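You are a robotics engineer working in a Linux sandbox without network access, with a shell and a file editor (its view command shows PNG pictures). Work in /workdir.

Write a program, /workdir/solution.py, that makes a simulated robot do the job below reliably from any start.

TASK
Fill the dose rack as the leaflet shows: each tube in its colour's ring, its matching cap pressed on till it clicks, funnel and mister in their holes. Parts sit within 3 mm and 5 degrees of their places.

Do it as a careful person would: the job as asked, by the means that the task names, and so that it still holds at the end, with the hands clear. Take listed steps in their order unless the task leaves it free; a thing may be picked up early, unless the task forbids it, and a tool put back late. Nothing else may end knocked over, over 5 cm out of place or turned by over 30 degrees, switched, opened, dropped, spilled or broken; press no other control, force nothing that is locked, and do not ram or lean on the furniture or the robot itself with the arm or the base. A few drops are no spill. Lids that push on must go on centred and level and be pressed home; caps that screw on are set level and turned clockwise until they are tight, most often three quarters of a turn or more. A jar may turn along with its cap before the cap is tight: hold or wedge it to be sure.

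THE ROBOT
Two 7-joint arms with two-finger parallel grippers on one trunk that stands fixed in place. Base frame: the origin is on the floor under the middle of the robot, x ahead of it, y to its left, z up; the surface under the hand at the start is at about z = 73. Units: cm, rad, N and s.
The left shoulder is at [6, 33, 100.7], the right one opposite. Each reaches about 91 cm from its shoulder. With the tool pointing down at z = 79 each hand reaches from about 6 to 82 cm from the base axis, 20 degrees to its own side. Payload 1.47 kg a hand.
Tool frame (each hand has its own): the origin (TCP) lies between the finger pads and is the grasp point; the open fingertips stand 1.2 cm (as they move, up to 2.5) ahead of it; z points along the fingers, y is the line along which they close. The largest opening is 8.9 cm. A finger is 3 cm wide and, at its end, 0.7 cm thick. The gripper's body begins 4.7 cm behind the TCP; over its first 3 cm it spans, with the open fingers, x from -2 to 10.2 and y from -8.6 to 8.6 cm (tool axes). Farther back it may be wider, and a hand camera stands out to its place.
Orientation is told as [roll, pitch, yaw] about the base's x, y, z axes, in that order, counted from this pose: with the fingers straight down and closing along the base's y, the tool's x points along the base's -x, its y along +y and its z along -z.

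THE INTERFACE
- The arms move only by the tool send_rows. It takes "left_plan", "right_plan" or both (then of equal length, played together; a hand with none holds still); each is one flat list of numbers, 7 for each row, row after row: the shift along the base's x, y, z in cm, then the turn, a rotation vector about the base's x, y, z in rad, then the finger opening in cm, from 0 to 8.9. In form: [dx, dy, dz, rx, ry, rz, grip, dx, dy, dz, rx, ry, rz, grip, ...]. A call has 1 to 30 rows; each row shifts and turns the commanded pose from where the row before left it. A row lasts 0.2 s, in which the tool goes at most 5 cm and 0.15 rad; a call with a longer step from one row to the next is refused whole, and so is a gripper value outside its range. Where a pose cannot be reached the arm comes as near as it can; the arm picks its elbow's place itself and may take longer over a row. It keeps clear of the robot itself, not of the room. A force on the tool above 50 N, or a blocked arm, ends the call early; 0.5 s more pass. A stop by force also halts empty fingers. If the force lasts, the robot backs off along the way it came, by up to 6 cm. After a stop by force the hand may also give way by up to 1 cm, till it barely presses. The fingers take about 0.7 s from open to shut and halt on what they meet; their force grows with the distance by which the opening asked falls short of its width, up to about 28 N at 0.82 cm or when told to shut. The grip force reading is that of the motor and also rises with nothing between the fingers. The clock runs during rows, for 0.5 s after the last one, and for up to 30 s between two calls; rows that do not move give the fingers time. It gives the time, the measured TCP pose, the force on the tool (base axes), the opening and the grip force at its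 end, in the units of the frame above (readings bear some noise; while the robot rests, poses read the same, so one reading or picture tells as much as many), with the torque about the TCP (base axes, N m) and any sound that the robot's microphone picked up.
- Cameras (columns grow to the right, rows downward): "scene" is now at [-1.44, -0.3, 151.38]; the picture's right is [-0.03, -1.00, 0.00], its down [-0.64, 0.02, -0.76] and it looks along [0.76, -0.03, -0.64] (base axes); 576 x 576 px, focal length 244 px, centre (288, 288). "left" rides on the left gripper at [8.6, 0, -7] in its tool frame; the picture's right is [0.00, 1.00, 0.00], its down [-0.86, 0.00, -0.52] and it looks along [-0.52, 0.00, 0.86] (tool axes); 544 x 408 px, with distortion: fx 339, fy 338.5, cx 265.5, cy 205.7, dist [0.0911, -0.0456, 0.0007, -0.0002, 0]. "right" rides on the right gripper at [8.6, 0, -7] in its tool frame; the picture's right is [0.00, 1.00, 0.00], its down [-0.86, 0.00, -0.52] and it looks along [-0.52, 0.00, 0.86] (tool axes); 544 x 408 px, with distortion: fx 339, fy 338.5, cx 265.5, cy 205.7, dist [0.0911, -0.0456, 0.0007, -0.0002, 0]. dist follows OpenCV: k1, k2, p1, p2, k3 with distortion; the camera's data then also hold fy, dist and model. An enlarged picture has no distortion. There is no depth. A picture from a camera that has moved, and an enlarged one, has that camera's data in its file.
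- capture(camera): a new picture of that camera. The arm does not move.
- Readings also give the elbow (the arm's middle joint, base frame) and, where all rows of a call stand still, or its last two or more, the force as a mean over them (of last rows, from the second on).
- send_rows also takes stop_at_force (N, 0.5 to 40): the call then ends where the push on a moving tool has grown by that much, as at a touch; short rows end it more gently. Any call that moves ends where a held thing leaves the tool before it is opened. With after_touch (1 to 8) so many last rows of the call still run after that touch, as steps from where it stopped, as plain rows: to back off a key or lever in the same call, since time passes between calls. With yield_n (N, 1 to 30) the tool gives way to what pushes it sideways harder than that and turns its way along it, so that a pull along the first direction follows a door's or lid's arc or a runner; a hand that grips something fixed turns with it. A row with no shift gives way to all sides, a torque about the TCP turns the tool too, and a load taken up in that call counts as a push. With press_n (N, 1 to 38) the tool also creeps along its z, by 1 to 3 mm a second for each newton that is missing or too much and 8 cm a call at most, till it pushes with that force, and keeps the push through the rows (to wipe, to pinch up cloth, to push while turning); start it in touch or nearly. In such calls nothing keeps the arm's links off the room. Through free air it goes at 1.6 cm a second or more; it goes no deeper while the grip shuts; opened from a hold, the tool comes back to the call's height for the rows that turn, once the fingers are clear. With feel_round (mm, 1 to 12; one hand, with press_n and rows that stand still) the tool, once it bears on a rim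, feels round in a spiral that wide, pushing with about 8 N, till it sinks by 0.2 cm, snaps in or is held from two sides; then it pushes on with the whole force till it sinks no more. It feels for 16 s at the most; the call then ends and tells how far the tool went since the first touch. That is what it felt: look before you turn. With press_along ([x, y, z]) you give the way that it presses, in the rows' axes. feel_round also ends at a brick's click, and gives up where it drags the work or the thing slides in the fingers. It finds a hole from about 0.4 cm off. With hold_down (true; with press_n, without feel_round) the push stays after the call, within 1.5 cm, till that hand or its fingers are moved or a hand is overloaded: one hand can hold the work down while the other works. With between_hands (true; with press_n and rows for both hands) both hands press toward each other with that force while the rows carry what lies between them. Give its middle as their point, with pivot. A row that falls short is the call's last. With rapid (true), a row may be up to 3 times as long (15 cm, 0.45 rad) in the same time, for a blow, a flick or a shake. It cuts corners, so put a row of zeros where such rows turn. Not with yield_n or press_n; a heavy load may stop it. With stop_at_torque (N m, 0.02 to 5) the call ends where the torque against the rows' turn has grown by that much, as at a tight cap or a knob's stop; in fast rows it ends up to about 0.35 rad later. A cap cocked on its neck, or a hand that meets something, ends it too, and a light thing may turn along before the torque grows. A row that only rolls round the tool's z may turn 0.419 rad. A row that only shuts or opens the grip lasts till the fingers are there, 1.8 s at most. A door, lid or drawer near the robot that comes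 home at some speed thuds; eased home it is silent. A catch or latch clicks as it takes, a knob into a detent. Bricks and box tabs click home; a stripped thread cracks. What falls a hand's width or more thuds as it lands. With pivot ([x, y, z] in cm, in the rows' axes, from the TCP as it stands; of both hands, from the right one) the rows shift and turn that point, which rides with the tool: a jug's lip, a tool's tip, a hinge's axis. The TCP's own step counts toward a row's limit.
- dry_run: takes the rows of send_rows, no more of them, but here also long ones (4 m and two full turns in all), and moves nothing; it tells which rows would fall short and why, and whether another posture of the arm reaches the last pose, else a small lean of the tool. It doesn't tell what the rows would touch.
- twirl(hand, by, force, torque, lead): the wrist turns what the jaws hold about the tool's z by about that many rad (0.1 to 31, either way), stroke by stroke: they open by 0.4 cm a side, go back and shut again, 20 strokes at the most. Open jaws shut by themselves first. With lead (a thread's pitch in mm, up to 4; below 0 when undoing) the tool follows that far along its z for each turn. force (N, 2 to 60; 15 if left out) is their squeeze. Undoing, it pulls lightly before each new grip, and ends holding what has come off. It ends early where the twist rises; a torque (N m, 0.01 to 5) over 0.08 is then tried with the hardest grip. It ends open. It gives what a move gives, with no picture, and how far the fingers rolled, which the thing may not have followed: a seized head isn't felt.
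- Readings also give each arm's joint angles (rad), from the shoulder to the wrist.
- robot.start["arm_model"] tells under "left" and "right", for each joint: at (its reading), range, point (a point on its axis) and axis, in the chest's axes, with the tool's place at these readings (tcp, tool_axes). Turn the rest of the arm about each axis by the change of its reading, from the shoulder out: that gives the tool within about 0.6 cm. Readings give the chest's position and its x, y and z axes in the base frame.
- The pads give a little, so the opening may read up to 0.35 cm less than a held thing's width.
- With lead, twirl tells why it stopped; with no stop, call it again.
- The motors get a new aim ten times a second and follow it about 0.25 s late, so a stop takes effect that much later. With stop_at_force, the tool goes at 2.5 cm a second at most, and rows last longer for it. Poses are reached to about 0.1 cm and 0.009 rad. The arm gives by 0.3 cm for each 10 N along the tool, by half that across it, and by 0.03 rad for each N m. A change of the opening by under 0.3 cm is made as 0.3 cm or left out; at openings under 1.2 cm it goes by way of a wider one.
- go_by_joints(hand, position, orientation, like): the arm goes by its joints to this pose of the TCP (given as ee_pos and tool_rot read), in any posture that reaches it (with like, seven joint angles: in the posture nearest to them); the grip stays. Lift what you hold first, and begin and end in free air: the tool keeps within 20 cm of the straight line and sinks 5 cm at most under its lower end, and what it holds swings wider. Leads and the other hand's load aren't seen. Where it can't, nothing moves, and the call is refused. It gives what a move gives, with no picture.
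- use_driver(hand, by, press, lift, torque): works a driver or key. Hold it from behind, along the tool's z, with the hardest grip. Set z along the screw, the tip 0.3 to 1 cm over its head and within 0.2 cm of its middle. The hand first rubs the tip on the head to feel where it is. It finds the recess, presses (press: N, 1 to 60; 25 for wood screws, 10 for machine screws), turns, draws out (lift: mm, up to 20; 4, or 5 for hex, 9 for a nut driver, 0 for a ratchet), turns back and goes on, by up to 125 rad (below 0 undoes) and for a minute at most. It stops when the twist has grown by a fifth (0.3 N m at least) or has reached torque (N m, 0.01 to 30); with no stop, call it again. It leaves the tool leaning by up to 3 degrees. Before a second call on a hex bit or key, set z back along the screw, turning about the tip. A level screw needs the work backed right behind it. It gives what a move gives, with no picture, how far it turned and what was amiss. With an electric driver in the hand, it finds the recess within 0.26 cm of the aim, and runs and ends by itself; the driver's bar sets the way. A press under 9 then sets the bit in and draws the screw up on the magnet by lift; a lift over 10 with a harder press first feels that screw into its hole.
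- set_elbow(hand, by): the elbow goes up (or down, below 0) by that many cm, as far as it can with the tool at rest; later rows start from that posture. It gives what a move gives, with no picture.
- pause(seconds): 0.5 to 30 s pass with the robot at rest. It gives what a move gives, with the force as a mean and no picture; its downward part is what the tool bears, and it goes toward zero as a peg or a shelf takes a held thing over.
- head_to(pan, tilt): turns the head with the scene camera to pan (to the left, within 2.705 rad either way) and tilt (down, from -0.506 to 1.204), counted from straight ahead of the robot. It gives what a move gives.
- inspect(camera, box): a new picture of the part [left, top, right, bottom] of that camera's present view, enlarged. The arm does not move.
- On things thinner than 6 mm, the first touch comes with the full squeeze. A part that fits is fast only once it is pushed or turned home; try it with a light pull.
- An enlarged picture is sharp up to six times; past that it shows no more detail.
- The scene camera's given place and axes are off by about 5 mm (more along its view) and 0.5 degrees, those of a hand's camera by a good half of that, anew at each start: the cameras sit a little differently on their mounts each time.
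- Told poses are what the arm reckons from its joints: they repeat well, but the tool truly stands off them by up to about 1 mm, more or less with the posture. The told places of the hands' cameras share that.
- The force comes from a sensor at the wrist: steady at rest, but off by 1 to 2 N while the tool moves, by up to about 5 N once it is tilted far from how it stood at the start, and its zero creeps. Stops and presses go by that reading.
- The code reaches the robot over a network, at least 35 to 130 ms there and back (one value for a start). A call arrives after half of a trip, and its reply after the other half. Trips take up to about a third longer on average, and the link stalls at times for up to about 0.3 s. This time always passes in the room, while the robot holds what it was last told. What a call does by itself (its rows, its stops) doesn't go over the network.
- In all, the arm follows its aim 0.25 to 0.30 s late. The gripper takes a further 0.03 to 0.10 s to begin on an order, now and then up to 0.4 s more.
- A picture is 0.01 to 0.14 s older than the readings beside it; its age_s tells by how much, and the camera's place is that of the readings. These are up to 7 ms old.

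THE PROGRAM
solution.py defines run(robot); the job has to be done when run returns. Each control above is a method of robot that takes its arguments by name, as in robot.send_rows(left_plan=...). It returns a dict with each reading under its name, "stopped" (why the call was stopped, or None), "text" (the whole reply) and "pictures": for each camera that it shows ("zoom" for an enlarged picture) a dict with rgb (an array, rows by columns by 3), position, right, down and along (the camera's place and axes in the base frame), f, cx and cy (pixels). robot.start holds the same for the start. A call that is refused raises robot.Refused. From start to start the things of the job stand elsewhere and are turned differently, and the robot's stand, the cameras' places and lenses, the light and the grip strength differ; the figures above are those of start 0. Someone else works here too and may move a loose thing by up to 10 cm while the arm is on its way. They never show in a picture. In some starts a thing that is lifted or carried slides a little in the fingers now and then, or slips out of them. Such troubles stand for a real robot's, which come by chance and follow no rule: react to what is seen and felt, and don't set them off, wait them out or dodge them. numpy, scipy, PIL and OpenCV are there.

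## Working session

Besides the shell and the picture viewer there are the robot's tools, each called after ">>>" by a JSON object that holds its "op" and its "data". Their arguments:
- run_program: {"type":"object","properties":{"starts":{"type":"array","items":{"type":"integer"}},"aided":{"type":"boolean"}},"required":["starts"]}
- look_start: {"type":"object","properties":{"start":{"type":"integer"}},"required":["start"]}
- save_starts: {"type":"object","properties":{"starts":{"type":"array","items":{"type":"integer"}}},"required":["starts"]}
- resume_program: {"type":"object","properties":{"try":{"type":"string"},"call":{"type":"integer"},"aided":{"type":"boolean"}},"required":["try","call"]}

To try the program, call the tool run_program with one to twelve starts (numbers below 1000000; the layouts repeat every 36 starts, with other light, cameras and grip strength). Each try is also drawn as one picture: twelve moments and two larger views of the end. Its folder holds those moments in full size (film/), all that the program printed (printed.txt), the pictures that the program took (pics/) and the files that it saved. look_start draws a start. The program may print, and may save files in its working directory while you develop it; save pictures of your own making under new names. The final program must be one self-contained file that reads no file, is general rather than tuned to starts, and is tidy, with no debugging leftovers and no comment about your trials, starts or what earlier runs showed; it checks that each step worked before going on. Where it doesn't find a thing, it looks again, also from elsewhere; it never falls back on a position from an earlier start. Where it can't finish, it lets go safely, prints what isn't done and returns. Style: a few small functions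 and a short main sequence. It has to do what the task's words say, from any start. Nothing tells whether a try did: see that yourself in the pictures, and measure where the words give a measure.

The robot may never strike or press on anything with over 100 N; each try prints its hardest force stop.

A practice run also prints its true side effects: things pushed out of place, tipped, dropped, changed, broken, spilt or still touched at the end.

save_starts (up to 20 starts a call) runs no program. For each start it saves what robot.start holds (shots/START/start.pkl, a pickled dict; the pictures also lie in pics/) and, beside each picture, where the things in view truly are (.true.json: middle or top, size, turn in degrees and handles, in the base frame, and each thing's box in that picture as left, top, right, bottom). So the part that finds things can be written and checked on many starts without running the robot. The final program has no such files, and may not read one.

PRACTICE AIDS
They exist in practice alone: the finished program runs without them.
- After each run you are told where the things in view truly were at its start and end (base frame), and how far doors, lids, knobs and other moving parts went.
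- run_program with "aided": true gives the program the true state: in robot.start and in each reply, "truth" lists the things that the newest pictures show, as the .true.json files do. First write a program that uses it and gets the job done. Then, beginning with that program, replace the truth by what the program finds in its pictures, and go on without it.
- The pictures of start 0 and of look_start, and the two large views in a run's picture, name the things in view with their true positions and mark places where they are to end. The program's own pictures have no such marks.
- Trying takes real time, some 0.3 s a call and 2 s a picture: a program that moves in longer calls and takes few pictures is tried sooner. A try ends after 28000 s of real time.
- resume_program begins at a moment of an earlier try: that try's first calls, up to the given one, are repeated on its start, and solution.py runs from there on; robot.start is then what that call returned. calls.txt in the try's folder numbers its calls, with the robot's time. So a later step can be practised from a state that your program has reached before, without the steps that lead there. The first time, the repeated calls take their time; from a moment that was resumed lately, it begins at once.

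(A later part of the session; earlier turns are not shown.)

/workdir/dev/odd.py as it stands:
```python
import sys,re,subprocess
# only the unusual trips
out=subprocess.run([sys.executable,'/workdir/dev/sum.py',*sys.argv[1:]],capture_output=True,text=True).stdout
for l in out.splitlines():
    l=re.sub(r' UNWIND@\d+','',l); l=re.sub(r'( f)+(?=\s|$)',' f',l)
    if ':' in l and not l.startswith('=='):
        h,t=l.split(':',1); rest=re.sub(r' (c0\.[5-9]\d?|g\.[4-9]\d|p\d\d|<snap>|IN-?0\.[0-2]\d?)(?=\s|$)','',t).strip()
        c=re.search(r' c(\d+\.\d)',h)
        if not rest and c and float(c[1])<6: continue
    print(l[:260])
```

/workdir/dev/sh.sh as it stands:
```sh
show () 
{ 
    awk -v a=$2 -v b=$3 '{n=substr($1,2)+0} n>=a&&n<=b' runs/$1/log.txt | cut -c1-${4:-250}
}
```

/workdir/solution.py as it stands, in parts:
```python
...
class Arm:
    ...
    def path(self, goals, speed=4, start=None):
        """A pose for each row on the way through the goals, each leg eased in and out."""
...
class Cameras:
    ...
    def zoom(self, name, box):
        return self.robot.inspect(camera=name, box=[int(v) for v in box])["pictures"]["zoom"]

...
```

>>> {"op": "run_program", "data": {"starts": [1018,1019,1020,1021,1022,1023,1024,1025,1026,1027,1028,1029]}}

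```text
start 1018: the program ran to its end; ended at 716 s after 379 calls; force stops 0; side effects: none; picture: runs/027_start1018/film.png
truly, at the start (base frame, cm): walnut dose rack middle [51.4, -13.8, 75.7], turned 47.0 degrees; red dose tube middle [68.0, -41.5, 78.2], turned 99.0 degrees; yellow dose tube middle [70.9, -4.8, 78.2], turned -146.0 degrees; blue dose tube middle [73.8, -41.3, 78.2], turned 83.0 degrees; pink dose tube middle [72.4, 10.6, 78.2], turned -111.0 degrees; green dose tube middle [74.2, 27.8, 78.2], turned -67.0 degrees; purple dose tube middle [74.8, -31.0, 78.2], turned 166.0 degrees; orange dose tube middle [64.0, -35.5, 78.2], turned 0.0 degrees; white dose tube middle [65.3, 28.4, 78.2], turned -80.0 degrees; bean funnel middle [59.1, -52.6, 76.8], turned 118.0 degrees; bean mister middle [80.5, 20.6, 76.8], turned -123.0 degrees; red tube cap middle [55.8, 26.1, 75.0], turned -156.0 degrees; yellow tube cap middle [42.0, -35.3, 74.0], turned -95.0 degrees; blue tube cap middle [41.7, 11.2, 74.0], turned -68.0 degrees; pink tube cap middle [51.2, -42.1, 75.0], turned 2.0 degrees; green tube cap middle [56.7, -34.0, 75.0], turned -90.0 degrees
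truly, at the end (base frame, cm): walnut dose rack middle [51.5, -13.8, 75.7], turned 47.0 degrees; red dose tube middle [45.8, -24.5, 79.5], turned 15.0 degrees; yellow dose tube middle [49.7, -20.2, 79.5], turned -68.0 degrees; blue dose tube middle [53.6, -15.9, 79.5], turned -162.0 degrees; pink dose tube middle [57.5, -11.8, 79.5], turned -145.0 degrees; green dose tube middle [41.3, -20.2, 79.5], turned 114.0 degrees; purple dose tube middle [45.3, -16.1, 79.5], turned 77.0 degrees; orange dose tube middle [49.1, -11.9, 79.5], turned -62.0 degrees; white dose tube middle [53.0, -7.7, 79.5], turned -2.0 degrees; bean funnel middle [57.3, -3.4, 78.1], turned 97.0 degrees; bean mister middle [61.7, -7.3, 79.1], turned -168.0 degrees; red tube cap middle [45.8, -24.5, 84.0], turned 61.0 degrees; yellow tube cap middle [49.7, -20.2, 84.0], turned -179.0 degrees; blue tube cap middle [53.6, -15.9, 84.0], turned 18.0 degrees; pink tube cap middle [57.5, -11.8, 84.0], turned 16.0 degrees; green tube cap middle [41.3, -20.2, 84.0], turned 3.0 degrees
The rack is filled.

start 1019: the program ran to its end; ended at 680 s after 379 calls; force stops 0; side effects: none; picture: runs/027_start1019/film.png
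truly, at the start (base frame, cm): walnut dose rack middle [56.5, 2.5, 75.7], turned -90.0 degrees; red dose tube middle [72.3, -25.6, 78.2], turned -139.0 degrees; yellow dose tube middle [71.8, 26.7, 78.2], turned -156.0 degrees; blue dose tube middle [67.4, -12.1, 78.2], turned -3.0 degrees; pink dose tube middle [74.4, 4.3, 78.2], turned 85.0 degrees; green dose tube middle [73.2, 36.9, 78.2], turned -154.0 degrees; purple dose tube middle [68.7, -19.6, 78.2], turned 2.0 degrees; orange dose tube middle [62.0, -25.9, 78.2], turned 10.0 degrees; white dose tube middle [66.9, 43.8, 78.2], turned -132.0 degrees; bean funnel middle [73.8, -36.9, 76.8], turned -135.0 degrees; bean mister middle [60.9, 36.5, 77.8], turned -15.0 degrees; red tube cap middle [41.0, 32.4, 74.0], turned -120.0 degrees; yellow tube cap middle [45.5, -33.6, 75.0], turned 156.0 degrees; blue tube cap middle [55.0, 34.6, 75.0], turned -115.0 degrees; pink tube cap middle [51.7, -26.4, 75.0], turned -165.0 degrees; green tube cap middle [56.7, -19.0, 75.0], turned -90.0 degrees
truly, at the end (base frame, cm): walnut dose rack middle [56.5, 2.5, 75.7], turned -90.0 degrees; red dose tube middle [53.6, 14.1, 79.5], turned -154.0 degrees; yellow dose tube middle [53.6, 8.5, 79.5], turned 92.0 degrees; blue dose tube middle [53.6, 2.7, 79.5], turned -23.0 degrees; pink dose tube middle [53.6, -2.9, 79.5], turned 102.0 degrees; green dose tube middle [59.6, 14.1, 79.5], turned 67.0 degrees; purple dose tube middle [59.6, 8.4, 79.5], turned -37.0 degrees; orange dose tube middle [59.5, 2.6, 79.5], turned 158.0 degrees; white dose tube middle [59.5, -3.1, 79.5], turned -87.0 degrees; bean funnel middle [59.3, -9.0, 78.1], turned 32.0 degrees; bean mister middle [53.2, -9.2, 79.1], turned 164.0 degrees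; red tube cap middle [53.6, 14.1, 84.0], turned -130.0 degrees; yellow tube cap middle [53.6, 8.5, 84.0], turned 96.0 degrees; blue tube cap middle [53.6, 2.7, 84.0], turned 178.0 degrees; pink tube cap middle [53.6, -2.9, 84.0], turned -156.0 degrees; green tube cap middle [59.6, 14.1, 84.0], turned -119.0 degrees
The rack is filled.

start 1020: the program ran to its end; ended at 825 s after 460 calls; force stops 0; side effects: none; picture: runs/027_start1020/film.png
truly, at the start (base frame, cm): walnut dose rack middle [56.5, -2.5, 75.7], turned -90.0 degrees; red dose tube middle [70.2, -14.2, 78.2], turned 64.0 degrees; yellow dose tube middle [72.9, 8.6, 78.2], turned 149.0 degrees; blue dose tube middle [71.2, -29.2, 78.2], turned -103.0 degrees; pink dose tube middle [66.8, 12.6, 78.2], turned 29.0 degrees; green dose tube middle [72.6, 22.9, 78.2], turned -21.0 degrees; purple dose tube middle [75.4, -23.0, 78.2], turned -161.0 degrees; orange dose tube middle [60.8, -29.5, 78.2], turned 151.0 degrees; white dose tube middle [64.5, 44.7, 74.8], turned -3.0 degrees; bean funnel middle [62.5, -43.1, 76.8], turned -176.0 degrees; bean mister middle [68.1, 32.5, 77.8], turned -171.0 degrees; red tube cap middle [41.1, 18.3, 74.0], turned 36.0 degrees; yellow tube cap middle [53.8, -35.5, 75.0], turned 84.0 degrees; blue tube cap middle [45.7, 29.3, 75.0], turned -71.0 degrees; pink tube cap middle [47.4, -33.7, 75.0], turned 153.0 degrees; green tube cap middle [40.3, -36.1, 74.0], turned -130.0 degrees
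truly, at the end (base frame, cm): walnut dose rack middle [56.5, -2.5, 75.7], turned -90.0 degrees; red dose tube middle [53.6, 9.1, 79.5], turned 33.0 degrees; yellow dose tube middle [53.6, 3.5, 79.5], turned -139.0 degrees; blue dose tube middle [53.6, -2.3, 79.5], turned 60.0 degrees; pink dose tube middle [53.5, -8.0, 79.5], turned 5.0 degrees; green dose tube middle [59.6, 9.1, 79.5], turned -80.0 degrees; purple dose tube middle [59.6, 3.4, 79.5], turned -53.0 degrees; orange dose tube middle [59.6, -2.2, 79.5], turned -165.0 degrees; white dose tube middle [59.6, -8.0, 79.5], turned -146.0 degrees; bean funnel middle [59.4, -14.1, 78.1], turned 66.0 degrees; bean mister middle [53.3, -14.2, 79.1], turned 19.0 degrees; red tube cap middle [53.6, 9.1, 84.0], turned 84.0 degrees; yellow tube cap middle [53.6, 3.5, 84.0], turned 161.0 degrees; blue tube cap middle [53.6, -2.3, 84.0], turned -120.0 degrees; pink tube cap middle [53.5, -8.0, 84.0], turned -161.0 degrees; green tube cap middle [59.6, 9.1, 84.0], turned 142.0 degrees
The rack is filled.

start 1021: the program ran to its end; ended at 821 s after 431 calls; force stops 0; side effects: none; picture: runs/027_start1021/film.png
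truly, at the start (base frame, cm): walnut dose rack middle [61.5, -7.5, 75.7], turned -90.0 degrees; red dose tube middle [80.2, -35.9, 78.2], turned 128.0 degrees; yellow dose tube middle [71.0, -14.5, 78.2], turned 4.0 degrees; blue dose tube middle [76.8, -27.5, 78.2], turned 152.0 degrees; pink dose tube middle [67.4, 14.7, 78.2], turned 44.0 degrees; green dose tube middle [85.4, 24.3, 77.2], turned 121.0 degrees; purple dose tube middle [76.4, -20.4, 78.2], turned -2.0 degrees; orange dose tube middle [87.7, -27.0, 74.8], turned 91.0 degrees; white dose tube middle [71.6, 26.0, 78.2], turned 127.0 degrees; bean mister middle [78.0, 25.5, 77.8], turned 99.0 degrees; red tube cap middle [57.2, 31.2, 75.0], turned -65.0 degrees; yellow tube cap middle [51.9, -30.4, 75.0], turned -40.0 degrees; blue tube cap middle [48.7, 28.6, 74.5], turned 134.0 degrees; pink tube cap middle [60.7, -27.5, 75.0], turned 140.0 degrees; green tube cap middle [47.9, -41.7, 74.0], turned -8.0 degrees; purple tube cap middle [47.1, 10.9, 74.0], turned 130.0 degrees
truly, at the end (base frame, cm): walnut dose rack middle [61.5, -7.5, 75.7], turned -90.0 degrees; red dose tube middle [58.6, 4.1, 79.5], turned 78.0 degrees; yellow dose tube middle [58.6, -1.5, 79.5], turned -27.0 degrees; blue dose tube middle [58.6, -7.2, 79.5], turned 111.0 degrees; pink dose tube middle [58.6, -12.9, 79.5], turned 128.0 degrees; green dose tube middle [64.6, 4.2, 79.5], turned 54.0 degrees; purple dose tube middle [64.6, -1.5, 79.5], turned -48.0 degrees; orange dose tube middle [64.6, -7.2, 79.5], turned -104.0 degrees; white dose tube middle [64.6, -12.9, 79.5], turned 45.0 degrees; bean funnel middle [64.4, -19.1, 78.1], turned -16.0 degrees; bean mister middle [58.3, -19.1, 79.1], turned 16.0 degrees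; red tube cap middle [58.6, 4.1, 84.0], turned 138.0 degrees; yellow tube cap middle [58.6, -1.5, 84.0], turned 41.0 degrees; blue tube cap middle [58.6, -7.2, 84.0], turned -172.0 degrees; pink tube cap middle [58.6, -12.9, 84.0], turned -123.0 degrees; green tube cap middle [64.6, 4.2, 84.0], turned -98.0 degrees
The rack is filled.

start 1022: the program ran to its end; ended at 710 s after 401 calls; force stops 0; side effects: none; picture: runs/027_start1022/film.png
truly, at the start (base frame, cm): walnut dose rack middle [53.6, -9.0, 75.7], turned -92.0 degrees; red dose tube middle [67.1, -35.2, 78.2], turned -36.0 degrees; yellow dose tube middle [64.6, -10.7, 78.2], turned -42.0 degrees; blue dose tube middle [73.4, -34.1, 78.2], turned -78.0 degrees; pink dose tube middle [70.5, 13.7, 78.2], turned 8.0 degrees; green dose tube middle [71.4, 34.0, 78.2], turned -30.0 degrees; purple dose tube middle [60.3, -28.1, 78.2], turned -102.0 degrees; orange dose tube middle [64.6, -19.8, 78.2], turned -71.0 degrees; white dose tube middle [67.7, 21.7, 78.2], turned -3.0 degrees; bean funnel middle [68.4, -47.6, 76.8], turned -93.0 degrees; bean mister middle [71.0, 28.4, 77.8], turned 38.0 degrees; red tube cap middle [56.7, 14.0, 75.0], turned -90.0 degrees; yellow tube cap middle [40.3, -35.8, 74.0], turned 127.0 degrees; blue tube cap middle [48.0, 25.8, 75.0], turned 17.0 degrees; pink tube cap middle [55.1, -34.4, 75.0], turned -141.0 degrees; green tube cap middle [48.7, -45.0, 75.0], turned -110.0 degrees
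truly, at the end (base frame, cm): walnut dose rack middle [53.6, -9.0, 75.7], turned -92.0 degrees; red dose tube middle [51.1, 2.7, 79.5], turned -13.0 degrees; yellow dose tube middle [50.9, -2.9, 79.5], turned -128.0 degrees; blue dose tube middle [50.7, -8.7, 79.5], turned -116.0 degrees; pink dose tube middle [50.5, -14.3, 79.5], turned -28.0 degrees; green dose tube middle [57.2, 2.6, 79.5], turned -157.0 degrees; purple dose tube middle [57.0, -3.2, 79.5], turned -25.0 degrees; orange dose tube middle [56.5, -8.9, 79.5], turned 22.0 degrees; white dose tube middle [56.5, -14.7, 79.5], turned -127.0 degrees; bean funnel middle [56.0, -20.6, 78.1], turned -95.0 degrees; bean mister middle [50.0, -20.5, 79.1], turned 34.0 degrees; red tube cap middle [51.1, 2.7, 84.0], turned -166.0 degrees; yellow tube cap middle [50.9, -2.9, 84.0], turned -102.0 degrees; blue tube cap middle [50.7, -8.7, 84.0], turned -70.0 degrees; pink tube cap middle [50.5, -14.3, 84.0], turned -164.0 degrees; green tube cap middle [57.2, 2.6, 84.0], turned -108.0 degrees
The rack is filled.

start 1023: the program ran to its end; ended at 896 s after 468 calls; force stops 0; side effects: none; picture: runs/027_start1023/film.png
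truly, at the start (base frame, cm): walnut dose rack middle [49.7, -4.8, 75.3], turned 1.0 degrees; red dose tube middle [73.9, -17.9, 78.2], turned -177.0 degrees; yellow dose tube middle [70.5, -6.9, 78.2], turned 46.0 degrees; blue dose tube middle [65.3, -24.3, 78.2], turned 46.0 degrees; pink dose tube middle [73.7, 6.1, 78.2], turned 153.0 degrees; green dose tube middle [66.9, 35.7, 78.2], turned -164.0 degrees; purple dose tube middle [72.2, -29.9, 78.2], turned -32.0 degrees; orange dose tube middle [67.5, -18.0, 78.2], turned 7.0 degrees; white dose tube middle [73.1, 31.9, 78.2], turned 57.0 degrees; bean funnel middle [63.7, -33.1, 76.8], turned -13.0 degrees; bean mister middle [61.4, 31.8, 77.8], turned -22.0 degrees; red tube cap middle [56.7, 19.0, 75.0], turned -90.0 degrees; yellow tube cap middle [55.2, -38.5, 75.0], turned -178.0 degrees; blue tube cap middle [41.5, 28.5, 74.0], turned 57.0 degrees; pink tube cap middle [41.7, -36.3, 74.0], turned -39.0 degrees; green tube cap middle [56.7, -24.0, 75.0], turned -90.0 degrees
truly, at the end (base frame, cm): walnut dose rack middle [49.8, -4.8, 75.3], turned 1.0 degrees; red dose tube middle [38.1, -8.0, 78.6], turned -59.0 degrees; yellow dose tube middle [43.8, -7.8, 78.8], turned -130.0 degrees; blue dose tube middle [49.6, -7.8, 79.0], turned 95.0 degrees; pink dose tube middle [55.2, -7.7, 79.2], turned 81.0 degrees; green dose tube middle [38.0, -2.0, 78.6], turned 129.0 degrees; purple dose tube middle [43.8, -2.0, 78.8], turned -38.0 degrees; orange dose tube middle [49.3, -1.8, 79.0], turned -15.0 degrees; white dose tube middle [55.1, -1.6, 79.2], turned -44.0 degrees; bean funnel middle [61.3, -1.7, 78.1], turned 73.0 degrees; bean mister middle [61.3, -7.8, 79.0], turned -95.0 degrees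; red tube cap middle [37.9, -8.0, 83.1], turned -140.0 degrees; yellow tube cap middle [43.7, -7.8, 83.3], turned -160.0 degrees; blue tube cap middle [49.4, -7.8, 83.5], turned -11.0 degrees; pink tube cap middle [55.0, -7.7, 83.7], turned -140.0 degrees; green tube cap middle [37.9, -2.0, 83.1], turned -103.0 degrees
The rack is filled.

start 1024: the program ran to its end; ended at 847 s after 443 calls; force stops 0; side effects: none; picture: runs/027_start1024/film.png
truly, at the start (base frame, cm): walnut dose rack middle [56.5, 2.5, 75.7], turned -90.0 degrees; red dose tube middle [61.8, -25.7, 78.2], turned -179.0 degrees; yellow dose tube middle [71.3, 4.8, 78.2], turned -132.0 degrees; blue dose tube middle [72.5, -26.5, 78.2], turned -90.0 degrees; pink dose tube middle [69.4, 13.1, 78.2], turned -55.0 degrees; green dose tube middle [64.7, 50.4, 74.8], turned 2.0 degrees; purple dose tube middle [70.5, -9.1, 78.2], turned 61.0 degrees; orange dose tube middle [68.9, -21.1, 78.2], turned 116.0 degrees; white dose tube middle [74.3, 39.1, 78.2], turned 64.0 degrees; bean funnel middle [68.8, -38.7, 76.8], turned 128.0 degrees; bean mister middle [68.2, 38.1, 77.8], turned -122.0 degrees; red tube cap middle [45.1, 30.6, 75.0], turned 10.0 degrees; yellow tube cap middle [49.2, -19.0, 75.0], turned -90.0 degrees; blue tube cap middle [51.2, 43.4, 75.0], turned 114.0 degrees; pink tube cap middle [53.4, -25.1, 75.0], turned 56.0 degrees; green tube cap middle [42.6, -31.2, 74.0], turned -158.0 degrees
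truly, at the end (base frame, cm): walnut dose rack middle [56.5, 2.5, 75.7], turned -90.0 degrees; red dose tube middle [53.5, 14.1, 79.5], turned 113.0 degrees; yellow dose tube middle [53.4, 8.3, 79.5], turned -50.0 degrees; blue dose tube middle [53.6, 2.6, 79.5], turned -102.0 degrees; pink dose tube middle [53.5, -3.0, 79.5], turned 73.0 degrees; green dose tube middle [59.5, 14.1, 79.5], turned 128.0 degrees; purple dose tube middle [59.5, 8.3, 79.5], turned 99.0 degrees; orange dose tube middle [59.5, 2.6, 79.5], turned 85.0 degrees; white dose tube middle [59.5, -3.1, 79.5], turned 83.0 degrees; bean funnel middle [59.5, -9.1, 78.1], turned 0.0 degrees; bean mister middle [53.2, -9.2, 79.1], turned 75.0 degrees; red tube cap middle [53.5, 14.1, 84.0], turned 63.0 degrees; yellow tube cap middle [53.4, 8.3, 84.0], turned 144.0 degrees; blue tube cap middle [53.6, 2.6, 84.0], turned -90.0 degrees; pink tube cap middle [53.5, -3.0, 84.0], turned 126.0 degrees; green tube cap middle [59.5, 14.1, 84.0], turned -91.0 degrees
The rack is filled.

start 1025: the program ran to its end; ended at 708 s after 385 calls; force stops 0; side effects: none; picture: runs/027_start1025/film.png
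truly, at the start (base frame, cm): walnut dose rack middle [56.1, -3.7, 75.7], turned 133.0 degrees; red dose tube middle [78.8, -16.5, 78.2], turned -4.0 degrees; yellow dose tube middle [79.1, 14.8, 78.2], turned 149.0 degrees; blue dose tube middle [71.0, -30.0, 78.2], turned -81.0 degrees; pink dose tube middle [69.1, 15.6, 78.2], turned 53.0 degrees; green dose tube middle [77.3, 31.0, 78.2], turned -148.0 degrees; purple dose tube middle [75.8, -24.2, 78.2], turned 52.0 degrees; orange dose tube middle [70.0, -24.0, 78.2], turned -90.0 degrees; white dose tube middle [69.7, 30.0, 78.2], turned 32.0 degrees; bean funnel middle [75.7, -38.6, 76.8], turned -164.0 degrees; bean mister middle [74.9, 39.3, 77.8], turned 87.0 degrees; red tube cap middle [48.4, 25.8, 74.1], turned -32.0 degrees; yellow tube cap middle [49.0, -39.1, 74.6], turned -151.0 degrees; blue tube cap middle [48.4, 17.8, 74.4], turned -108.0 degrees; pink tube cap middle [60.1, -40.9, 75.0], turned 167.0 degrees; green tube cap middle [46.0, -22.7, 74.0], turned -168.0 degrees
truly, at the end (base frame, cm): walnut dose rack middle [56.1, -3.7, 75.7], turned 133.0 degrees; red dose tube middle [66.4, -10.1, 79.5], turned -16.0 degrees; yellow dose tube middle [62.5, -5.9, 79.5], turned 48.0 degrees; blue dose tube middle [58.5, -1.7, 79.5], turned -102.0 degrees; pink dose tube middle [54.6, 2.4, 79.5], turned -179.0 degrees; green dose tube middle [62.0, -14.1, 79.5], turned 174.0 degrees; purple dose tube middle [58.0, -10.1, 79.5], turned 22.0 degrees; orange dose tube middle [54.0, -5.8, 79.5], turned -89.0 degrees; white dose tube middle [50.2, -1.8, 79.5], turned 22.0 degrees; bean funnel middle [46.2, 2.7, 78.1], turned -177.0 degrees; bean mister middle [50.5, 6.8, 79.1], turned 23.0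 degrees; red tube cap middle [66.4, -10.1, 84.0], turned 32.0 degrees; yellow tube cap middle [62.5, -5.9, 84.0], turned 115.0 degrees; blue tube cap middle [58.5, -1.7, 84.0], turned 166.0 degrees; pink tube cap middle [54.6, 2.4, 84.0], turned -90.0 degrees; green tube cap middle [62.0, -14.1, 84.0], turned -86.0 degrees
The rack is filled.

start 1026: the program ran to its end; ended at 785 s after 420 calls; force stops 0; side effects: none; picture: runs/027_start1026/film.png
truly, at the start (base frame, cm): walnut dose rack middle [56.5, -7.5, 75.7], turned -90.0 degrees; red dose tube middle [74.5, -23.2, 78.2], turned 13.0 degrees; yellow dose tube middle [74.0, -16.2, 78.2], turned -146.0 degrees; blue dose tube middle [64.0, -34.9, 78.2], turned -75.0 degrees; pink dose tube middle [70.1, -6.7, 78.2], turned 143.0 degrees; green dose tube middle [82.3, 27.8, 74.8], turned -91.0 degrees; purple dose tube middle [76.2, -30.5, 78.2], turned -156.0 degrees; orange dose tube middle [67.5, -26.3, 78.2], turned -1.0 degrees; white dose tube middle [66.3, 39.5, 74.8], turned -178.0 degrees; bean funnel middle [61.8, -52.7, 75.1], turned 42.0 degrees; bean mister middle [61.4, 37.6, 76.8], turned -114.0 degrees; red tube cap middle [52.1, 23.0, 75.0], turned -115.0 degrees; yellow tube cap middle [55.3, -40.8, 75.0], turned 179.0 degrees; blue tube cap middle [43.7, 27.7, 74.5], turned -157.0 degrees; pink tube cap middle [42.4, -31.3, 74.0], turned -93.0 degrees; green tube cap middle [46.7, -39.6, 75.0], turned -8.0 degrees
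truly, at the end (base frame, cm): walnut dose rack middle [56.5, -7.5, 75.7], turned -90.0 degrees; red dose tube middle [53.6, 4.1, 79.5], turned -75.0 degrees; yellow dose tube middle [53.6, -1.5, 79.5], turned 132.0 degrees; blue dose tube middle [53.6, -7.3, 79.5], turned -6.0 degrees; pink dose tube middle [53.5, -12.9, 79.5], turned 82.0 degrees; green dose tube middle [59.6, 4.2, 79.5], turned 126.0 degrees; orange dose tube middle [59.6, -7.2, 79.5], turned -52.0 degrees; white dose tube middle [59.6, -12.9, 79.5], turned -7.0 degrees; bean funnel middle [59.5, -19.1, 78.1], turned -154.0 degrees; bean mister middle [53.4, -19.1, 79.1], turned -106.0 degrees; red tube cap middle [53.6, 4.1, 84.0], turned 70.0 degrees; yellow tube cap middle [53.6, -1.5, 84.0], turned -84.0 degrees; blue tube cap middle [53.6, -7.3, 84.0], turned -105.0 degrees; pink tube cap middle [53.5, -12.9, 84.0], turned 34.0 degrees; green tube cap middle [59.6, 4.2, 84.0], turned -72.0 degrees; purple tube cap middle [59.7, -1.7, 84.0], turned -154.0 degrees
The rack is filled.

start 1027: the program ran to its end; ended at 734 s after 381 calls; force stops 0; side effects: none; picture: runs/027_start1027/film.png
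truly, at the start (base frame, cm): walnut dose rack middle [52.7, 1.2, 75.4], turned 28.0 degrees; red dose tube middle [62.6, -26.3, 78.2], turned -74.0 degrees; yellow dose tube middle [68.4, 23.7, 78.2], turned 163.0 degrees; blue dose tube middle [74.5, -10.5, 78.2], turned -51.0 degrees; pink dose tube middle [73.0, 5.5, 78.2], turned 144.0 degrees; green dose tube middle [76.4, 40.1, 78.2], turned 142.0 degrees; purple dose tube middle [74.4, -24.9, 78.2], turned -144.0 degrees; orange dose tube middle [66.0, -21.0, 78.2], turned -2.0 degrees; white dose tube middle [65.8, 50.3, 74.8], turned -178.0 degrees; bean funnel middle [74.8, -37.0, 76.8], turned 53.0 degrees; bean mister middle [78.2, 34.0, 76.8], turned -116.0 degrees; red tube cap middle [52.8, 37.7, 75.0], turned -10.0 degrees; yellow tube cap middle [49.2, -19.0, 75.0], turned -90.0 degrees; blue tube cap middle [51.9, 26.8, 75.0], turned 125.0 degrees; pink tube cap middle [55.4, -23.7, 75.0], turned 147.0 degrees; green tube cap middle [44.0, -32.8, 74.6], turned 151.0 degrees
truly, at the end (base frame, cm): walnut dose rack middle [52.8, 1.1, 75.4], turned 28.0 degrees; red dose tube middle [43.8, -6.9, 78.8], turned -58.0 degrees; yellow dose tube middle [48.8, -4.4, 79.0], turned 162.0 degrees; blue dose tube middle [53.9, -1.6, 79.2], turned 9.0 degrees; pink dose tube middle [59.0, 1.0, 79.4], turned 96.0 degrees; green dose tube middle [41.1, -1.6, 78.7], turned -9.0 degrees; purple dose tube middle [46.0, 1.2, 78.9], turned 93.0 degrees; orange dose tube middle [51.0, 3.8, 79.1], turned 88.0 degrees; white dose tube middle [56.2, 6.3, 79.3], turned -107.0 degrees; bean funnel middle [61.7, 9.1, 78.1], turned 86.0 degrees; bean mister middle [64.3, 3.6, 79.2], turned 118.0 degrees; red tube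 cap middle [43.7, -6.9, 83.3], turned -157.0 degrees; yellow tube cap middle [48.6, -4.4, 83.5], turned 13.0 degrees; blue tube cap middle [53.7, -1.6, 83.7], turned -153.0 degrees; pink tube cap middle [58.8, 1.0, 83.9], turned 135.0 degrees; green tube cap middle [40.9, -1.6, 83.2], turned -21.0 degrees
The rack is filled.

start 1028: the program ran to its end; ended at 956 s after 477 calls; force stops 0; side effects: none; picture: runs/027_start1028/film.png
truly, at the start (base frame, cm): walnut dose rack middle [56.5, 2.5, 75.7], turned -90.0 degrees; red dose tube middle [82.4, -15.5, 74.8], turned 0.0 degrees; yellow dose tube middle [65.8, 23.4, 78.2], turned -109.0 degrees; blue dose tube middle [82.1, -22.3, 74.8], turned 0.0 degrees; pink dose tube middle [70.3, 10.5, 78.2], turned -114.0 degrees; green dose tube middle [73.0, 28.2, 78.2], turned 58.0 degrees; purple dose tube middle [70.2, -13.3, 78.2], turned -148.0 degrees; orange dose tube middle [67.4, -20.5, 78.2], turned 59.0 degrees; white dose tube middle [70.2, 37.2, 78.2], turned -177.0 degrees; bean funnel middle [64.3, -38.8, 76.8], turned -165.0 degrees; bean mister middle [80.8, 34.0, 74.1], turned -90.0 degrees; red tube cap middle [48.8, 41.7, 75.0], turned -167.0 degrees; yellow tube cap middle [42.1, -27.9, 74.0], turned -88.0 degrees; blue tube cap middle [40.5, 19.8, 74.0], turned 147.0 degrees; pink tube cap middle [56.9, -25.3, 75.0], turned 66.0 degrees; green tube cap middle [48.5, -36.5, 75.0], turned 67.0 degrees
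truly, at the end (base frame, cm): walnut dose rack middle [56.5, 2.5, 75.7], turned -90.0 degrees; red dose tube middle [53.6, 14.1, 79.5], turned 21.0 degrees; yellow dose tube middle [53.5, 8.3, 79.5], turned 116.0 degrees; blue dose tube middle [53.7, 2.8, 79.5], turned -45.0 degrees; pink dose tube middle [53.6, -2.9, 79.5], turned -25.0 degrees; green dose tube middle [59.6, 14.1, 79.5], turned -31.0 degrees; purple dose tube middle [59.6, 8.5, 79.5], turned -135.0 degrees; orange dose tube middle [59.6, 2.7, 79.5], turned -105.0 degrees; white dose tube middle [59.5, -3.0, 79.5], turned 130.0 degrees; bean funnel middle [59.4, -9.2, 78.1], turned 91.0 degrees; bean mister middle [53.4, -9.2, 79.1], turned 107.0 degrees; red tube cap middle [53.6, 14.1, 84.0], turned -123.0 degrees; yellow tube cap middle [53.5, 8.3, 84.0], turned -26.0 degrees; blue tube cap middle [53.7, 2.8, 84.0], turned 79.0 degrees; pink tube cap middle [53.6, -2.9, 84.0], turned 39.0 degrees; green tube cap middle [59.6, 14.1, 84.0], turned 44.0 degrees
The rack is filled.

start 1029: the program ran to its end; ended at 795 s after 432 calls; force stops 0; side effects: none; picture: runs/027_start1029/film.png
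truly, at the start (base frame, cm): walnut dose rack middle [50.1, -14.1, 75.3], turned 4.0 degrees; red dose tube middle [70.0, -41.2, 78.2], turned -85.0 degrees; yellow dose tube middle [70.4, 3.1, 78.2], turned -31.0 degrees; blue dose tube middle [71.9, -26.5, 78.2], turned -41.0 degrees; pink dose tube middle [63.2, 11.9, 78.2], turned -49.0 degrees; green dose tube middle [59.6, 20.4, 78.2], turned 155.0 degrees; purple dose tube middle [83.4, -40.5, 74.8], turned 88.0 degrees; orange dose tube middle [62.4, -40.5, 78.2], turned -42.0 degrees; white dose tube middle [71.4, 22.4, 78.2], turned -116.0 degrees; bean funnel middle [70.9, -52.7, 76.8], turned -117.0 degrees; bean mister middle [66.9, 33.5, 74.1], turned -177.0 degrees; red tube cap middle [52.9, 11.6, 75.0], turned 54.0 degrees; yellow tube cap middle [49.6, -50.6, 75.0], turned 152.0 degrees; blue tube cap middle [40.7, 13.9, 74.0], turned -41.0 degrees; pink tube cap middle [46.4, -43.0, 75.0], turned 77.0 degrees; green tube cap middle [56.7, -34.0, 75.0], turned -90.0 degrees
truly, at the end (base frame, cm): walnut dose rack middle [50.1, -14.1, 75.3], turned 4.0 degrees; red dose tube middle [38.6, -17.8, 78.6], turned -126.0 degrees; yellow dose tube middle [44.3, -17.5, 78.8], turned 37.0 degrees; blue dose tube middle [50.0, -17.1, 79.0], turned 26.0 degrees; pink dose tube middle [55.7, -16.6, 79.2], turned -43.0 degrees; green dose tube middle [38.1, -11.8, 78.6], turned -169.0 degrees; purple dose tube middle [43.9, -11.5, 78.8], turned 83.0 degrees; orange dose tube middle [49.5, -11.0, 79.0], turned -106.0 degrees; white dose tube middle [55.2, -10.8, 79.2], turned -26.0 degrees; bean funnel middle [61.4, -10.5, 78.1], turned 177.0 degrees; bean mister middle [61.7, -16.5, 79.0], turned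 4.0 degrees; red tube cap middle [38.4, -17.8, 83.1], turned 1.0 degrees; yellow tube cap middle [44.1, -17.5, 83.3], turned 153.0 degrees; blue tube cap middle [49.8, -17.1, 83.5], turned -57.0 degrees; pink tube cap middle [55.5, -16.6, 83.7], turned 150.0 degrees; green tube cap middle [38.0, -11.8, 83.1], turned -137.0 degrees
The rack is filled.
```

```bash
cd /workdir; cp solution.py mine/ok_027.py; python dev/odd.py 027 | cut -c1-210; cat > dev/ends.py <<'E'
# contact sheet of the last scene tile (middle) of each run of a batch
import glob,sys,json,os
import numpy as np
from PIL import Image,ImageDraw
ims=[]
for d in sorted(glob.glob('/workdir/runs/'+sys.argv[1]+'*')):
    fs=sorted(glob.glob(d+'/pics/*zoom.png'),key=lambda f:int(os.path.basename(f).split('_')[0]))[-3:]
    im=np.hstack([np.array(Image.open(f).convert('RGB')) for f in fs])
    hsv=np.array(Image.fromarray(im).convert('HSV')).astype(int)
    m=(hsv[...,0]>185)&(hsv[...,0]<215)&(hsv[...,1]>90)&(hsv[...,2]>60); m[:120]=0
    y,x=np.median(np.nonzero(m),1).astype(int); x=int(np.clip(x+30,210,im.shape[1]-210)); y=int(np.clip(y+30,150,im.shape[0]-150))
    c=Image.fromarray(im[y-150:y+150,x-210:x+210]); ImageDraw.Draw(c).text((4,4),d.split('_')[-1],fill='yellow'); ims.append(np.array(c))
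while len(ims)%4: ims.append(0*ims[0])
Image.fromarray(np.vstack([np.hstack(ims[i:i+4]) for i in range(0,len(ims),4)])).save('/workdir/mine/m.png')
E
python dev/ends.py 027
```

```text
== 027_start1018
 cal [ 51.52 -13.75  77.55] tilt0.2 az-168 misfit 0.68  f
151 t305 purple cap left c3.2 beta-0 [47.9 25.4 73.9 ]: c0.86 g.79 g.72 p16 p27 p38 <snap> IN-0.95
173 t352 green cap right c3.5 beta-0 [ 56.8 -33.9 74.0]: c0.85 g.83 g.79 p16 <snap> IN-0.56
379 t715 ('none', []):
end 379 715 870
== 027_start1019
 cal [56.51  2.57 77.49] tilt0.1 az-7 misfit 1.05  f
241 t442 red tube right c0.9 beta10 [ 72.2 -25.6 73.8]: c0.9 g.82 g.78 feel IN0.05
379 t679 ('none', []):
end 379 679 846
== 027_start1020
 cal [56.49 -2.46 77.51] tilt0.1 az-142 misfit 0.56  f
41 t69 white tube left c3.6 beta-50 [64.2 40.5 74.7] tilt89.9 az86: c0.92 STOP@47(the held thing left the tool; the commanded pose is now the ) TRAVELFAIL@47 setdown f
61 t132 white tube left c3.6 beta-50 [62.9 45.4 74.7] tilt89.9 az90: c0.94 g.51 g.53 feel IN-0.03
79 t173 orange tube right c0.0 beta-0 [ 60.8 -29.4 74.0]: c0.83 STOP@85(the held thing left the tool; the commanded pose is now the ) TRAVELFAIL@85 setdown f
193 t374 purple cap left c2.5 beta-0 [55.7 35.1 73.9]: c0.91 FETCH-FAIL f
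270 t501 blue tube right c0.8 beta-0 [ 71.1 -29.0 74.0]: c0.9 <thud> STOP@276(the held thing left the tool; the commanded pose is now the ) TRAVELFAIL@276 setdown f
460 t824 ('none', []):
end 460 824 967
== 027_start1021
 cal [61.53 -7.43 77.52] tilt0.0 az-126 misfit 0.61  f
91 t192 blue tube right c3.0 beta10 [ 76.8 -27.4 73.9] stop [39.5 -4.5 73. ]: c0.9 g.76 setdown
107 t231 orange tube right c12.5 beta115 [ 83.5 -27.1 74.7] tilt90.0 az2 stop [ 41.6 -23.1 74.7] tilt90.0 az150: c0.79 g.91 setdown
124 t272 orange tube left c6.0 beta-40 [ 41.6 -23.0 74.7] tilt90.0 az150 stop [ 38. -21. 73.]: c0.72 g.45/SLID0.52 setdown
394 t752 mister left c2.6 beta10 [78.0 25.6 74. ]: c0.63 g.43 g.36 IN0.07
431 t821 ('none', []):
end 431 821 986
== 027_start1022
 cal [53.58 -8.94 77.5 ] tilt0.1 az-31 misfit 0.24  f
132 t255 orange cap right c2.5 beta-0 [48.2 14.0 74.0]: c0.77 FETCH-FAIL f
151 t291 orange cap left c2.7 beta-0 [51.6 20.1 74.0]: c0.74 g.58 g.63 p16 p27 p38 <snap> IN-0.72
230 t422 blue tube right c0.9 beta10 [ 73.3 -34.0 73.9]: c0.87 g.70 g.66/SLID0.75 IN0.04
401 t710 ('none', []):
end 401 710 873
== 027_start1023
 cal [49.72 -4.77 77.02] tilt2.0 az-180 misfit 0.7  f f(orange cap 0.3) f f(orange cap 0.3) f
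68 t140 white tube left c0.1 beta-0 [73.1 31.8 74.0]: c0.97 <thud> STOP@74(the held thing left the tool; the commanded pose is now the ) TRAVELFAIL@74 setdown f
88 t186 white tube left c2.8 beta-40 [76.2 37.0 75.3] tilt91.4 az120: c0.94 g.58 g.50 feel IN0.09
141 t306 green tube left c0.1 beta-0 [66.9 35.6 74.0]: c0.84 STOP@147(the held thing left the tool; the commanded pose is now the ) TRAVELFAIL@147 setdown f
314 t623 red tube right c1.5 beta10 [ 74.0 -17.9 73.9]: c0.89 g.81 g.77 feel IN-0.11
335 t661 pink cap right c3.9 beta-10 [ 41.7 -36.2 72.9]: c0.9 FETCH-FAIL f
373 t733 blue cap right c3.2 beta10 [41.5 28.5 72.9]: c0.49 g.67 g.67 p16 <snap> IN-0.01
468 t895 ('none', []):
end 468 895 1053
== 027_start1024
 cal [56.48  2.44 77.48] tilt0.1 az44 misfit 0.41  f
75 t160 purple tube right c0.2 beta10 [70.4 -9.1 74. ]: c0.83 STOP@81(the held thing left the tool; the commanded pose is now the ) TRAVELFAIL@81 setdown f
95 t196 purple tube right c0.2 beta10 [70.4 -9.1 74. ]: c0.81 STOP@101(the held thing left the tool; the commanded pose is now the ) TRAVELFAIL@101 setdown f
115 t231 purple tube right c7.0 beta-90 [ 69.1 -10.5 75.7] tilt90.0 az-137 stop [37.1 3.6 74.7] tilt90.0 az-120: c0.82 g.83 setdown
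131 t268 purple tube left c4.3 beta-40 [37.1 3.6 74.7] tilt90.0 az-120: c0.75 g.47/SLID0.56 g.46/SLID0.56 IN-0.02
149 t306 green tube left c3.7 beta-50 [64.7 46.1 74.7] tilt90.0 az92: c0.77 g.62 g.62 feel IN-0.04
406 t776 mister left c0.9 beta-0 [68.1 38.0 73.9]: c0.66 g.37/SLID0.43 g.38/SLID0.45 IN-0.03
443 t847 ('none', []):
end 443 847 988
== 027_start1025
 cal [56.05 -3.69 77.51] tilt0.1 az12 misfit 0.44  f
114 t226 white cap right c2.5 beta-0 [ 61.7 -31.2 73.9]: c0.97 g.74 g.77 p16 p27 <snap> IN-0.42
171 t322 green cap right c3.4 beta-10 [ 45.9 -22.6 72.9]: c0.92 g.84 g.88 p16 p27 p38 <snap> STOP@185(the held thing left the tool; the commanded pose is now the ) IN-1.52
228 t418 yellow tube left c2.5 beta-20 [79.0 14.7 73.9]: c0.9 g.77 g.80 feel IN0.02
307 t574 yellow cap right c6.4 beta-20 [ 49.4 -39.0 73.6] tilt29.5 az-178: c0.96 g.74 g.73 p16 p27 <snap> IN-0.0
385 t708 ('none', []):
end 385 708 882
== 027_start1026
 cal [56.55 -7.46 77.51] tilt0.0 az-170 misfit 0.54  f
39 t69 white tube left c3.1 beta-40 [66.3 35.2 74.8] tilt89.9 az91: c0.89 g.42/SLID0.51 g.41 IN0.01
91 t196 green tube left c7.1 beta105 [78.2 27.8 74.7] tilt89.8 az-1 stop [32.9 -3.6 74.7] tilt90.0 az60: c0.68 g.83 setdown
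188 t378 green cap right c3.3 beta-10 [ 46.7 -39.5 73.9]: c0.71 g.65/SLID0.72 g.69 p16 p27 <snap> IN-0.13
386 t707 funnel right c5.4 beta75 [ 59.8 -50.8 74.2] tilt72.4 az-44 stop [33.6 2.3 74.2] tilt72.5 az-60: c0.84 g.90 setdown
420 t784 ('none', []):
end 420 784 934
== 027_start1027
 cal [52.71  1.17 77.1 ] tilt2.3 az-177 misfit 0.5  f
381 t734 ('none', []):
end 381 734 914
== 027_start1028
 cal [56.58  2.47 77.54] tilt0.2 az154 misfit 1.44  f
175 t357 green cap right c3.8 beta10 [ 48.6 -36.4 74. ]: c0.92 g.80 g.84 p16 p27 <snap> IN-0.06 <pop>
217 t428 blue tube right c7.9 beta105 [ 77.9 -22.2 74.8] tilt89.8 az0 stop [32.9 3.6 74.7] tilt90.0 az-60: c0.78 g.78 setdown
270 t544 red tube right c11.3 beta105 [ 78.2 -15.4 74.8] tilt89.9 az0 stop [32.9 3.6 74.7] tilt90.0 az-60: c0.85 g.94 setdown
386 t756 mister left c0.3 beta-107 [77.1 33.9 74.0] tilt90.0 az1 stop [77.1 35.4 74.0] tilt90.0 az1: c0.73 p6 f
406 t803 mister left c10.9 beta105 [77.1 35.3 74.0] tilt90.0 az1 stop [33.1 -3.2 74.0] tilt90.0 az60: c0.77 g.71 setdown
422 t841 mister left c7.4 beta-50 [33.0 -3.3 74.0] tilt90.0 az60 stop [35. 0. 73.]: c0.88 g.60 setdown
477 t956 ('none', []):
end 477 956 1079
== 027_start1029
 cal [ 50.01 -14.02  77.04] tilt2.1 az-174 misfit 0.32  f
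77 t164 purple tube right c8.2 beta105 [ 79.3 -40.2 74.7] tilt89.9 az-2 stop [28.3 32.1 74.7] tilt90.0 az-30: c0.79 g.78 setdown
152 t308 orange cap right c4.0 beta-10 [44.1 1.9 73.5] tilt26.5 az-176: c0.93 FETCH-FAIL f
378 t685 mister left c6.5 beta-50 [67.1 29.8 74.0] tilt90.0 az93 stop [38. 7.5 73. ]: c0.81 g.68 setdown
396 t729 mister right c0.9 beta-0 [38. 7.5 73. ]: c0.8 g.48 g.42/SLID0.52 IN0.28
432 t794 ('none', []):
end 432 794 957
```

View /workdir/mine/m.png

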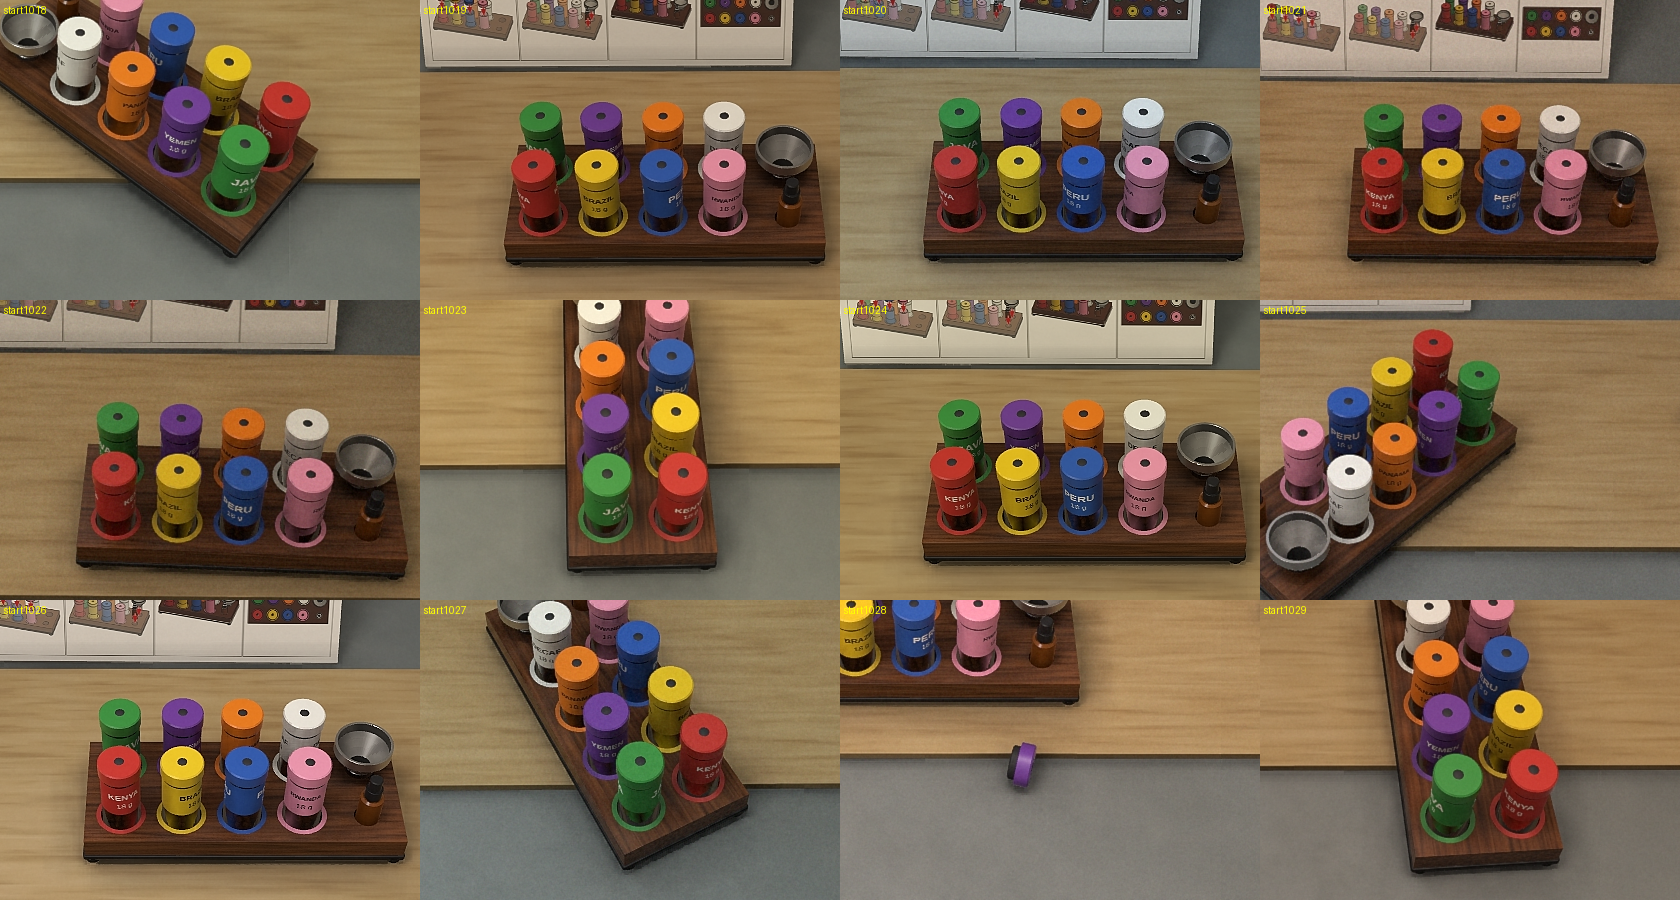

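```bash
cd /workdir; grep -l "pop" runs/*/log.txt; grep -h -o "heard: [a-z ,]*" runs/0[12]*/log.txt | sort | uniq -c; . dev/sh.sh; show 027_start1028 156 198 230; sed -n 183,200p runs/027_start1028/calls.txt | cut -c1-200
```

```text
runs/010_start10/log.txt
runs/027_start1028/log.txt
      2 heard: pop
    671 heard: snap
     15 heard: thud
[157 t325 r448]   confirm True [44.46 26.51 73.66] tilt27.7 az177 0.89
[159 t332 r452]    send r {'stop_at_force': 5}  [43.31, 26.48, 76.51] F [-0.2, 0.4, 0.5] o 5.2 []
[160 t333 r453]   fetch True 3.92 [-0.22  0.01  3.09] tilt170.0 az-1
[162 t338 r460]   grip True [-0.13  0.03  3.1 ] tilt170.6 az-2 0.83 | [-0.09  0.04  3.08] tilt171.4 az-4 0.82 |
[162 t338 r460]   rack r [56.65  2.54 77.56] tilt0.2 az178 0.9
[162 t338 r460]   seat [59.6   8.47 83.07] tilt0.2 az164 held [59.66  8.46 86.98] tilt0.9 az-127
[164 t341 r463]    send r {'stop_at_force': 4}  [59.56, 8.15, 87.54] F [-0.1, 0.1, -0.4] o 3.92 []
[165 t341 r464]   grip True [-0.09  0.03  3.11] tilt171.0 az-3 0.80 | [-0.05  0.04  3.09] tilt171.8 az-6 0.81 |
[165 t341 r464]   rack r [56.63  2.56 77.51] tilt0.2 az159 0.88
[165 t341 r464]   seat [59.59  8.49 83.02] tilt0.2 az172 held [59.58  8.58 84.46] tilt0.7 az-114
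[166 t344 r468]    send r {'stop_at_force': 4} STOP [59.54, 8.04, 86.16] F [0.0, -0.1, 0.5] o 3.92 []
[167 t346 r472]    send r {'press_n': 16}  [59.7, 8.2, 86.1] F [-3.2, -2.6, 15.1] o 3.92 []
[168 t349 r476]    send r {'press_n': 27}  [59.82, 8.39, 85.88] F [-5.9, -4.5, 26.5] o 3.87 ['heard: snap']
[168 t349 r476]   INSERT True gap -0.22 [59.88  8.82 82.8 ] tilt1.2 az-144
[174 t357 r484]   rack s [56.61  2.46 77.5 ] tilt0.0 az149 0.93
[175 t357 r485] TRIP green cap right c3.8 beta10 grip[0.38 0.   3.15] from [ 48.64 -36.48  74.  ] tilt0.0 az179 stop None
[177 t362 r488]   confirm True [ 48.63 -36.51  73.99] tilt0.0 az102 0.92
[179 t368 r491]    send r {'stop_at_force': 5}  [48.72, -36.85, 77.19] F [-0.3, -0.1, 0.0] o 5.12 []
[180 t369 r493]   fetch True 3.87 [-0.2   0.01  3.22] tilt170.2 az-1
[182 t374 r499]   grip True [-0.21  0.01  3.33] tilt170.1 az-1 0.80 | [-0.3  -0.    3.42] tilt169.5 az0 0.81 |
[182 t374 r499]   rack r [56.6   2.54 77.47] tilt0.2 az144 0.83
[182 t374 r499]   seat [59.54 14.17 82.95] tilt0.5 az179 held [59.48 14.13 86.9 ] tilt0.6 az-157
[184 t377 r502]    send r {'stop_at_force': 4}  [59.44, 13.8, 87.67] F [0.2, -0.1, -0.2] o 3.87 []
[185 t377 r503]   grip True [-0.18  0.02  3.31] tilt170.2 az-1 0.84 | [-0.15  0.02  3.31] tilt171.0 az-2 0.85 |
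[185 t377 r503]   rack r [56.61  2.57 77.51] tilt0.2 az151 0.8
[185 t377 r503]   seat [59.59 14.21 83.  ] tilt0.2 az164 held [59.61 14.18 84.38] tilt1.1 az-167
[186 t380 r506]    send r {'stop_at_force': 4} STOP [59.45, 13.85, 86.36] F [0.2, -0.2, 0.8] o 3.87 []
[187 t382 r509]    send r {'press_n': 16}  [59.63, 13.98, 86.35] F [-2.8, -2.5, 16.2] o 3.87 []
[188 t385 r513]    send r {'press_n': 27}  [59.71, 14.11, 86.23] F [-6.1, -5.3, 26.9] o 3.87 ['heard: snap']
[188 t385 r513]   INSERT True gap -0.06 [59.87 14.54 82.95] tilt1.5 az-127
[190 t392 r520]    send r {}  [31.7, -54.19, 99.43] F [0.1, 0.0, -0.1] o 4.64 ['heard: pop']
[192 t395 r522]    UNWIND right [-0.457, -0.501, -0.182, 2.347, -0.091, 1.288, -0.304]
[195 t395 r524]   rack s [56.61  2.45 77.5 ] tilt0.1 az172 0.93
[198 t395 r526]   rack s [56.61  2.45 77.5 ] tilt0.1 az162 0.93
183 375.1 s send_rows
184 377.3 s send_rows
185 377.4 s inspect
186 380.2 s send_rows
187 382.5 s send_rows
188 384.7 s send_rows
189 386.6 s send_rows
190 391.7 s send_rows
191 393.3 s send_rows
192 394.7 s go_by_joints
193 394.8 s inspect
194 394.9 s inspect
195 395.0 s inspect
196 395.5 s inspect
197 395.6 s inspect
198 395.7 s inspect
199 396.9 s dry_run
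200 401.3 s send_rows
```

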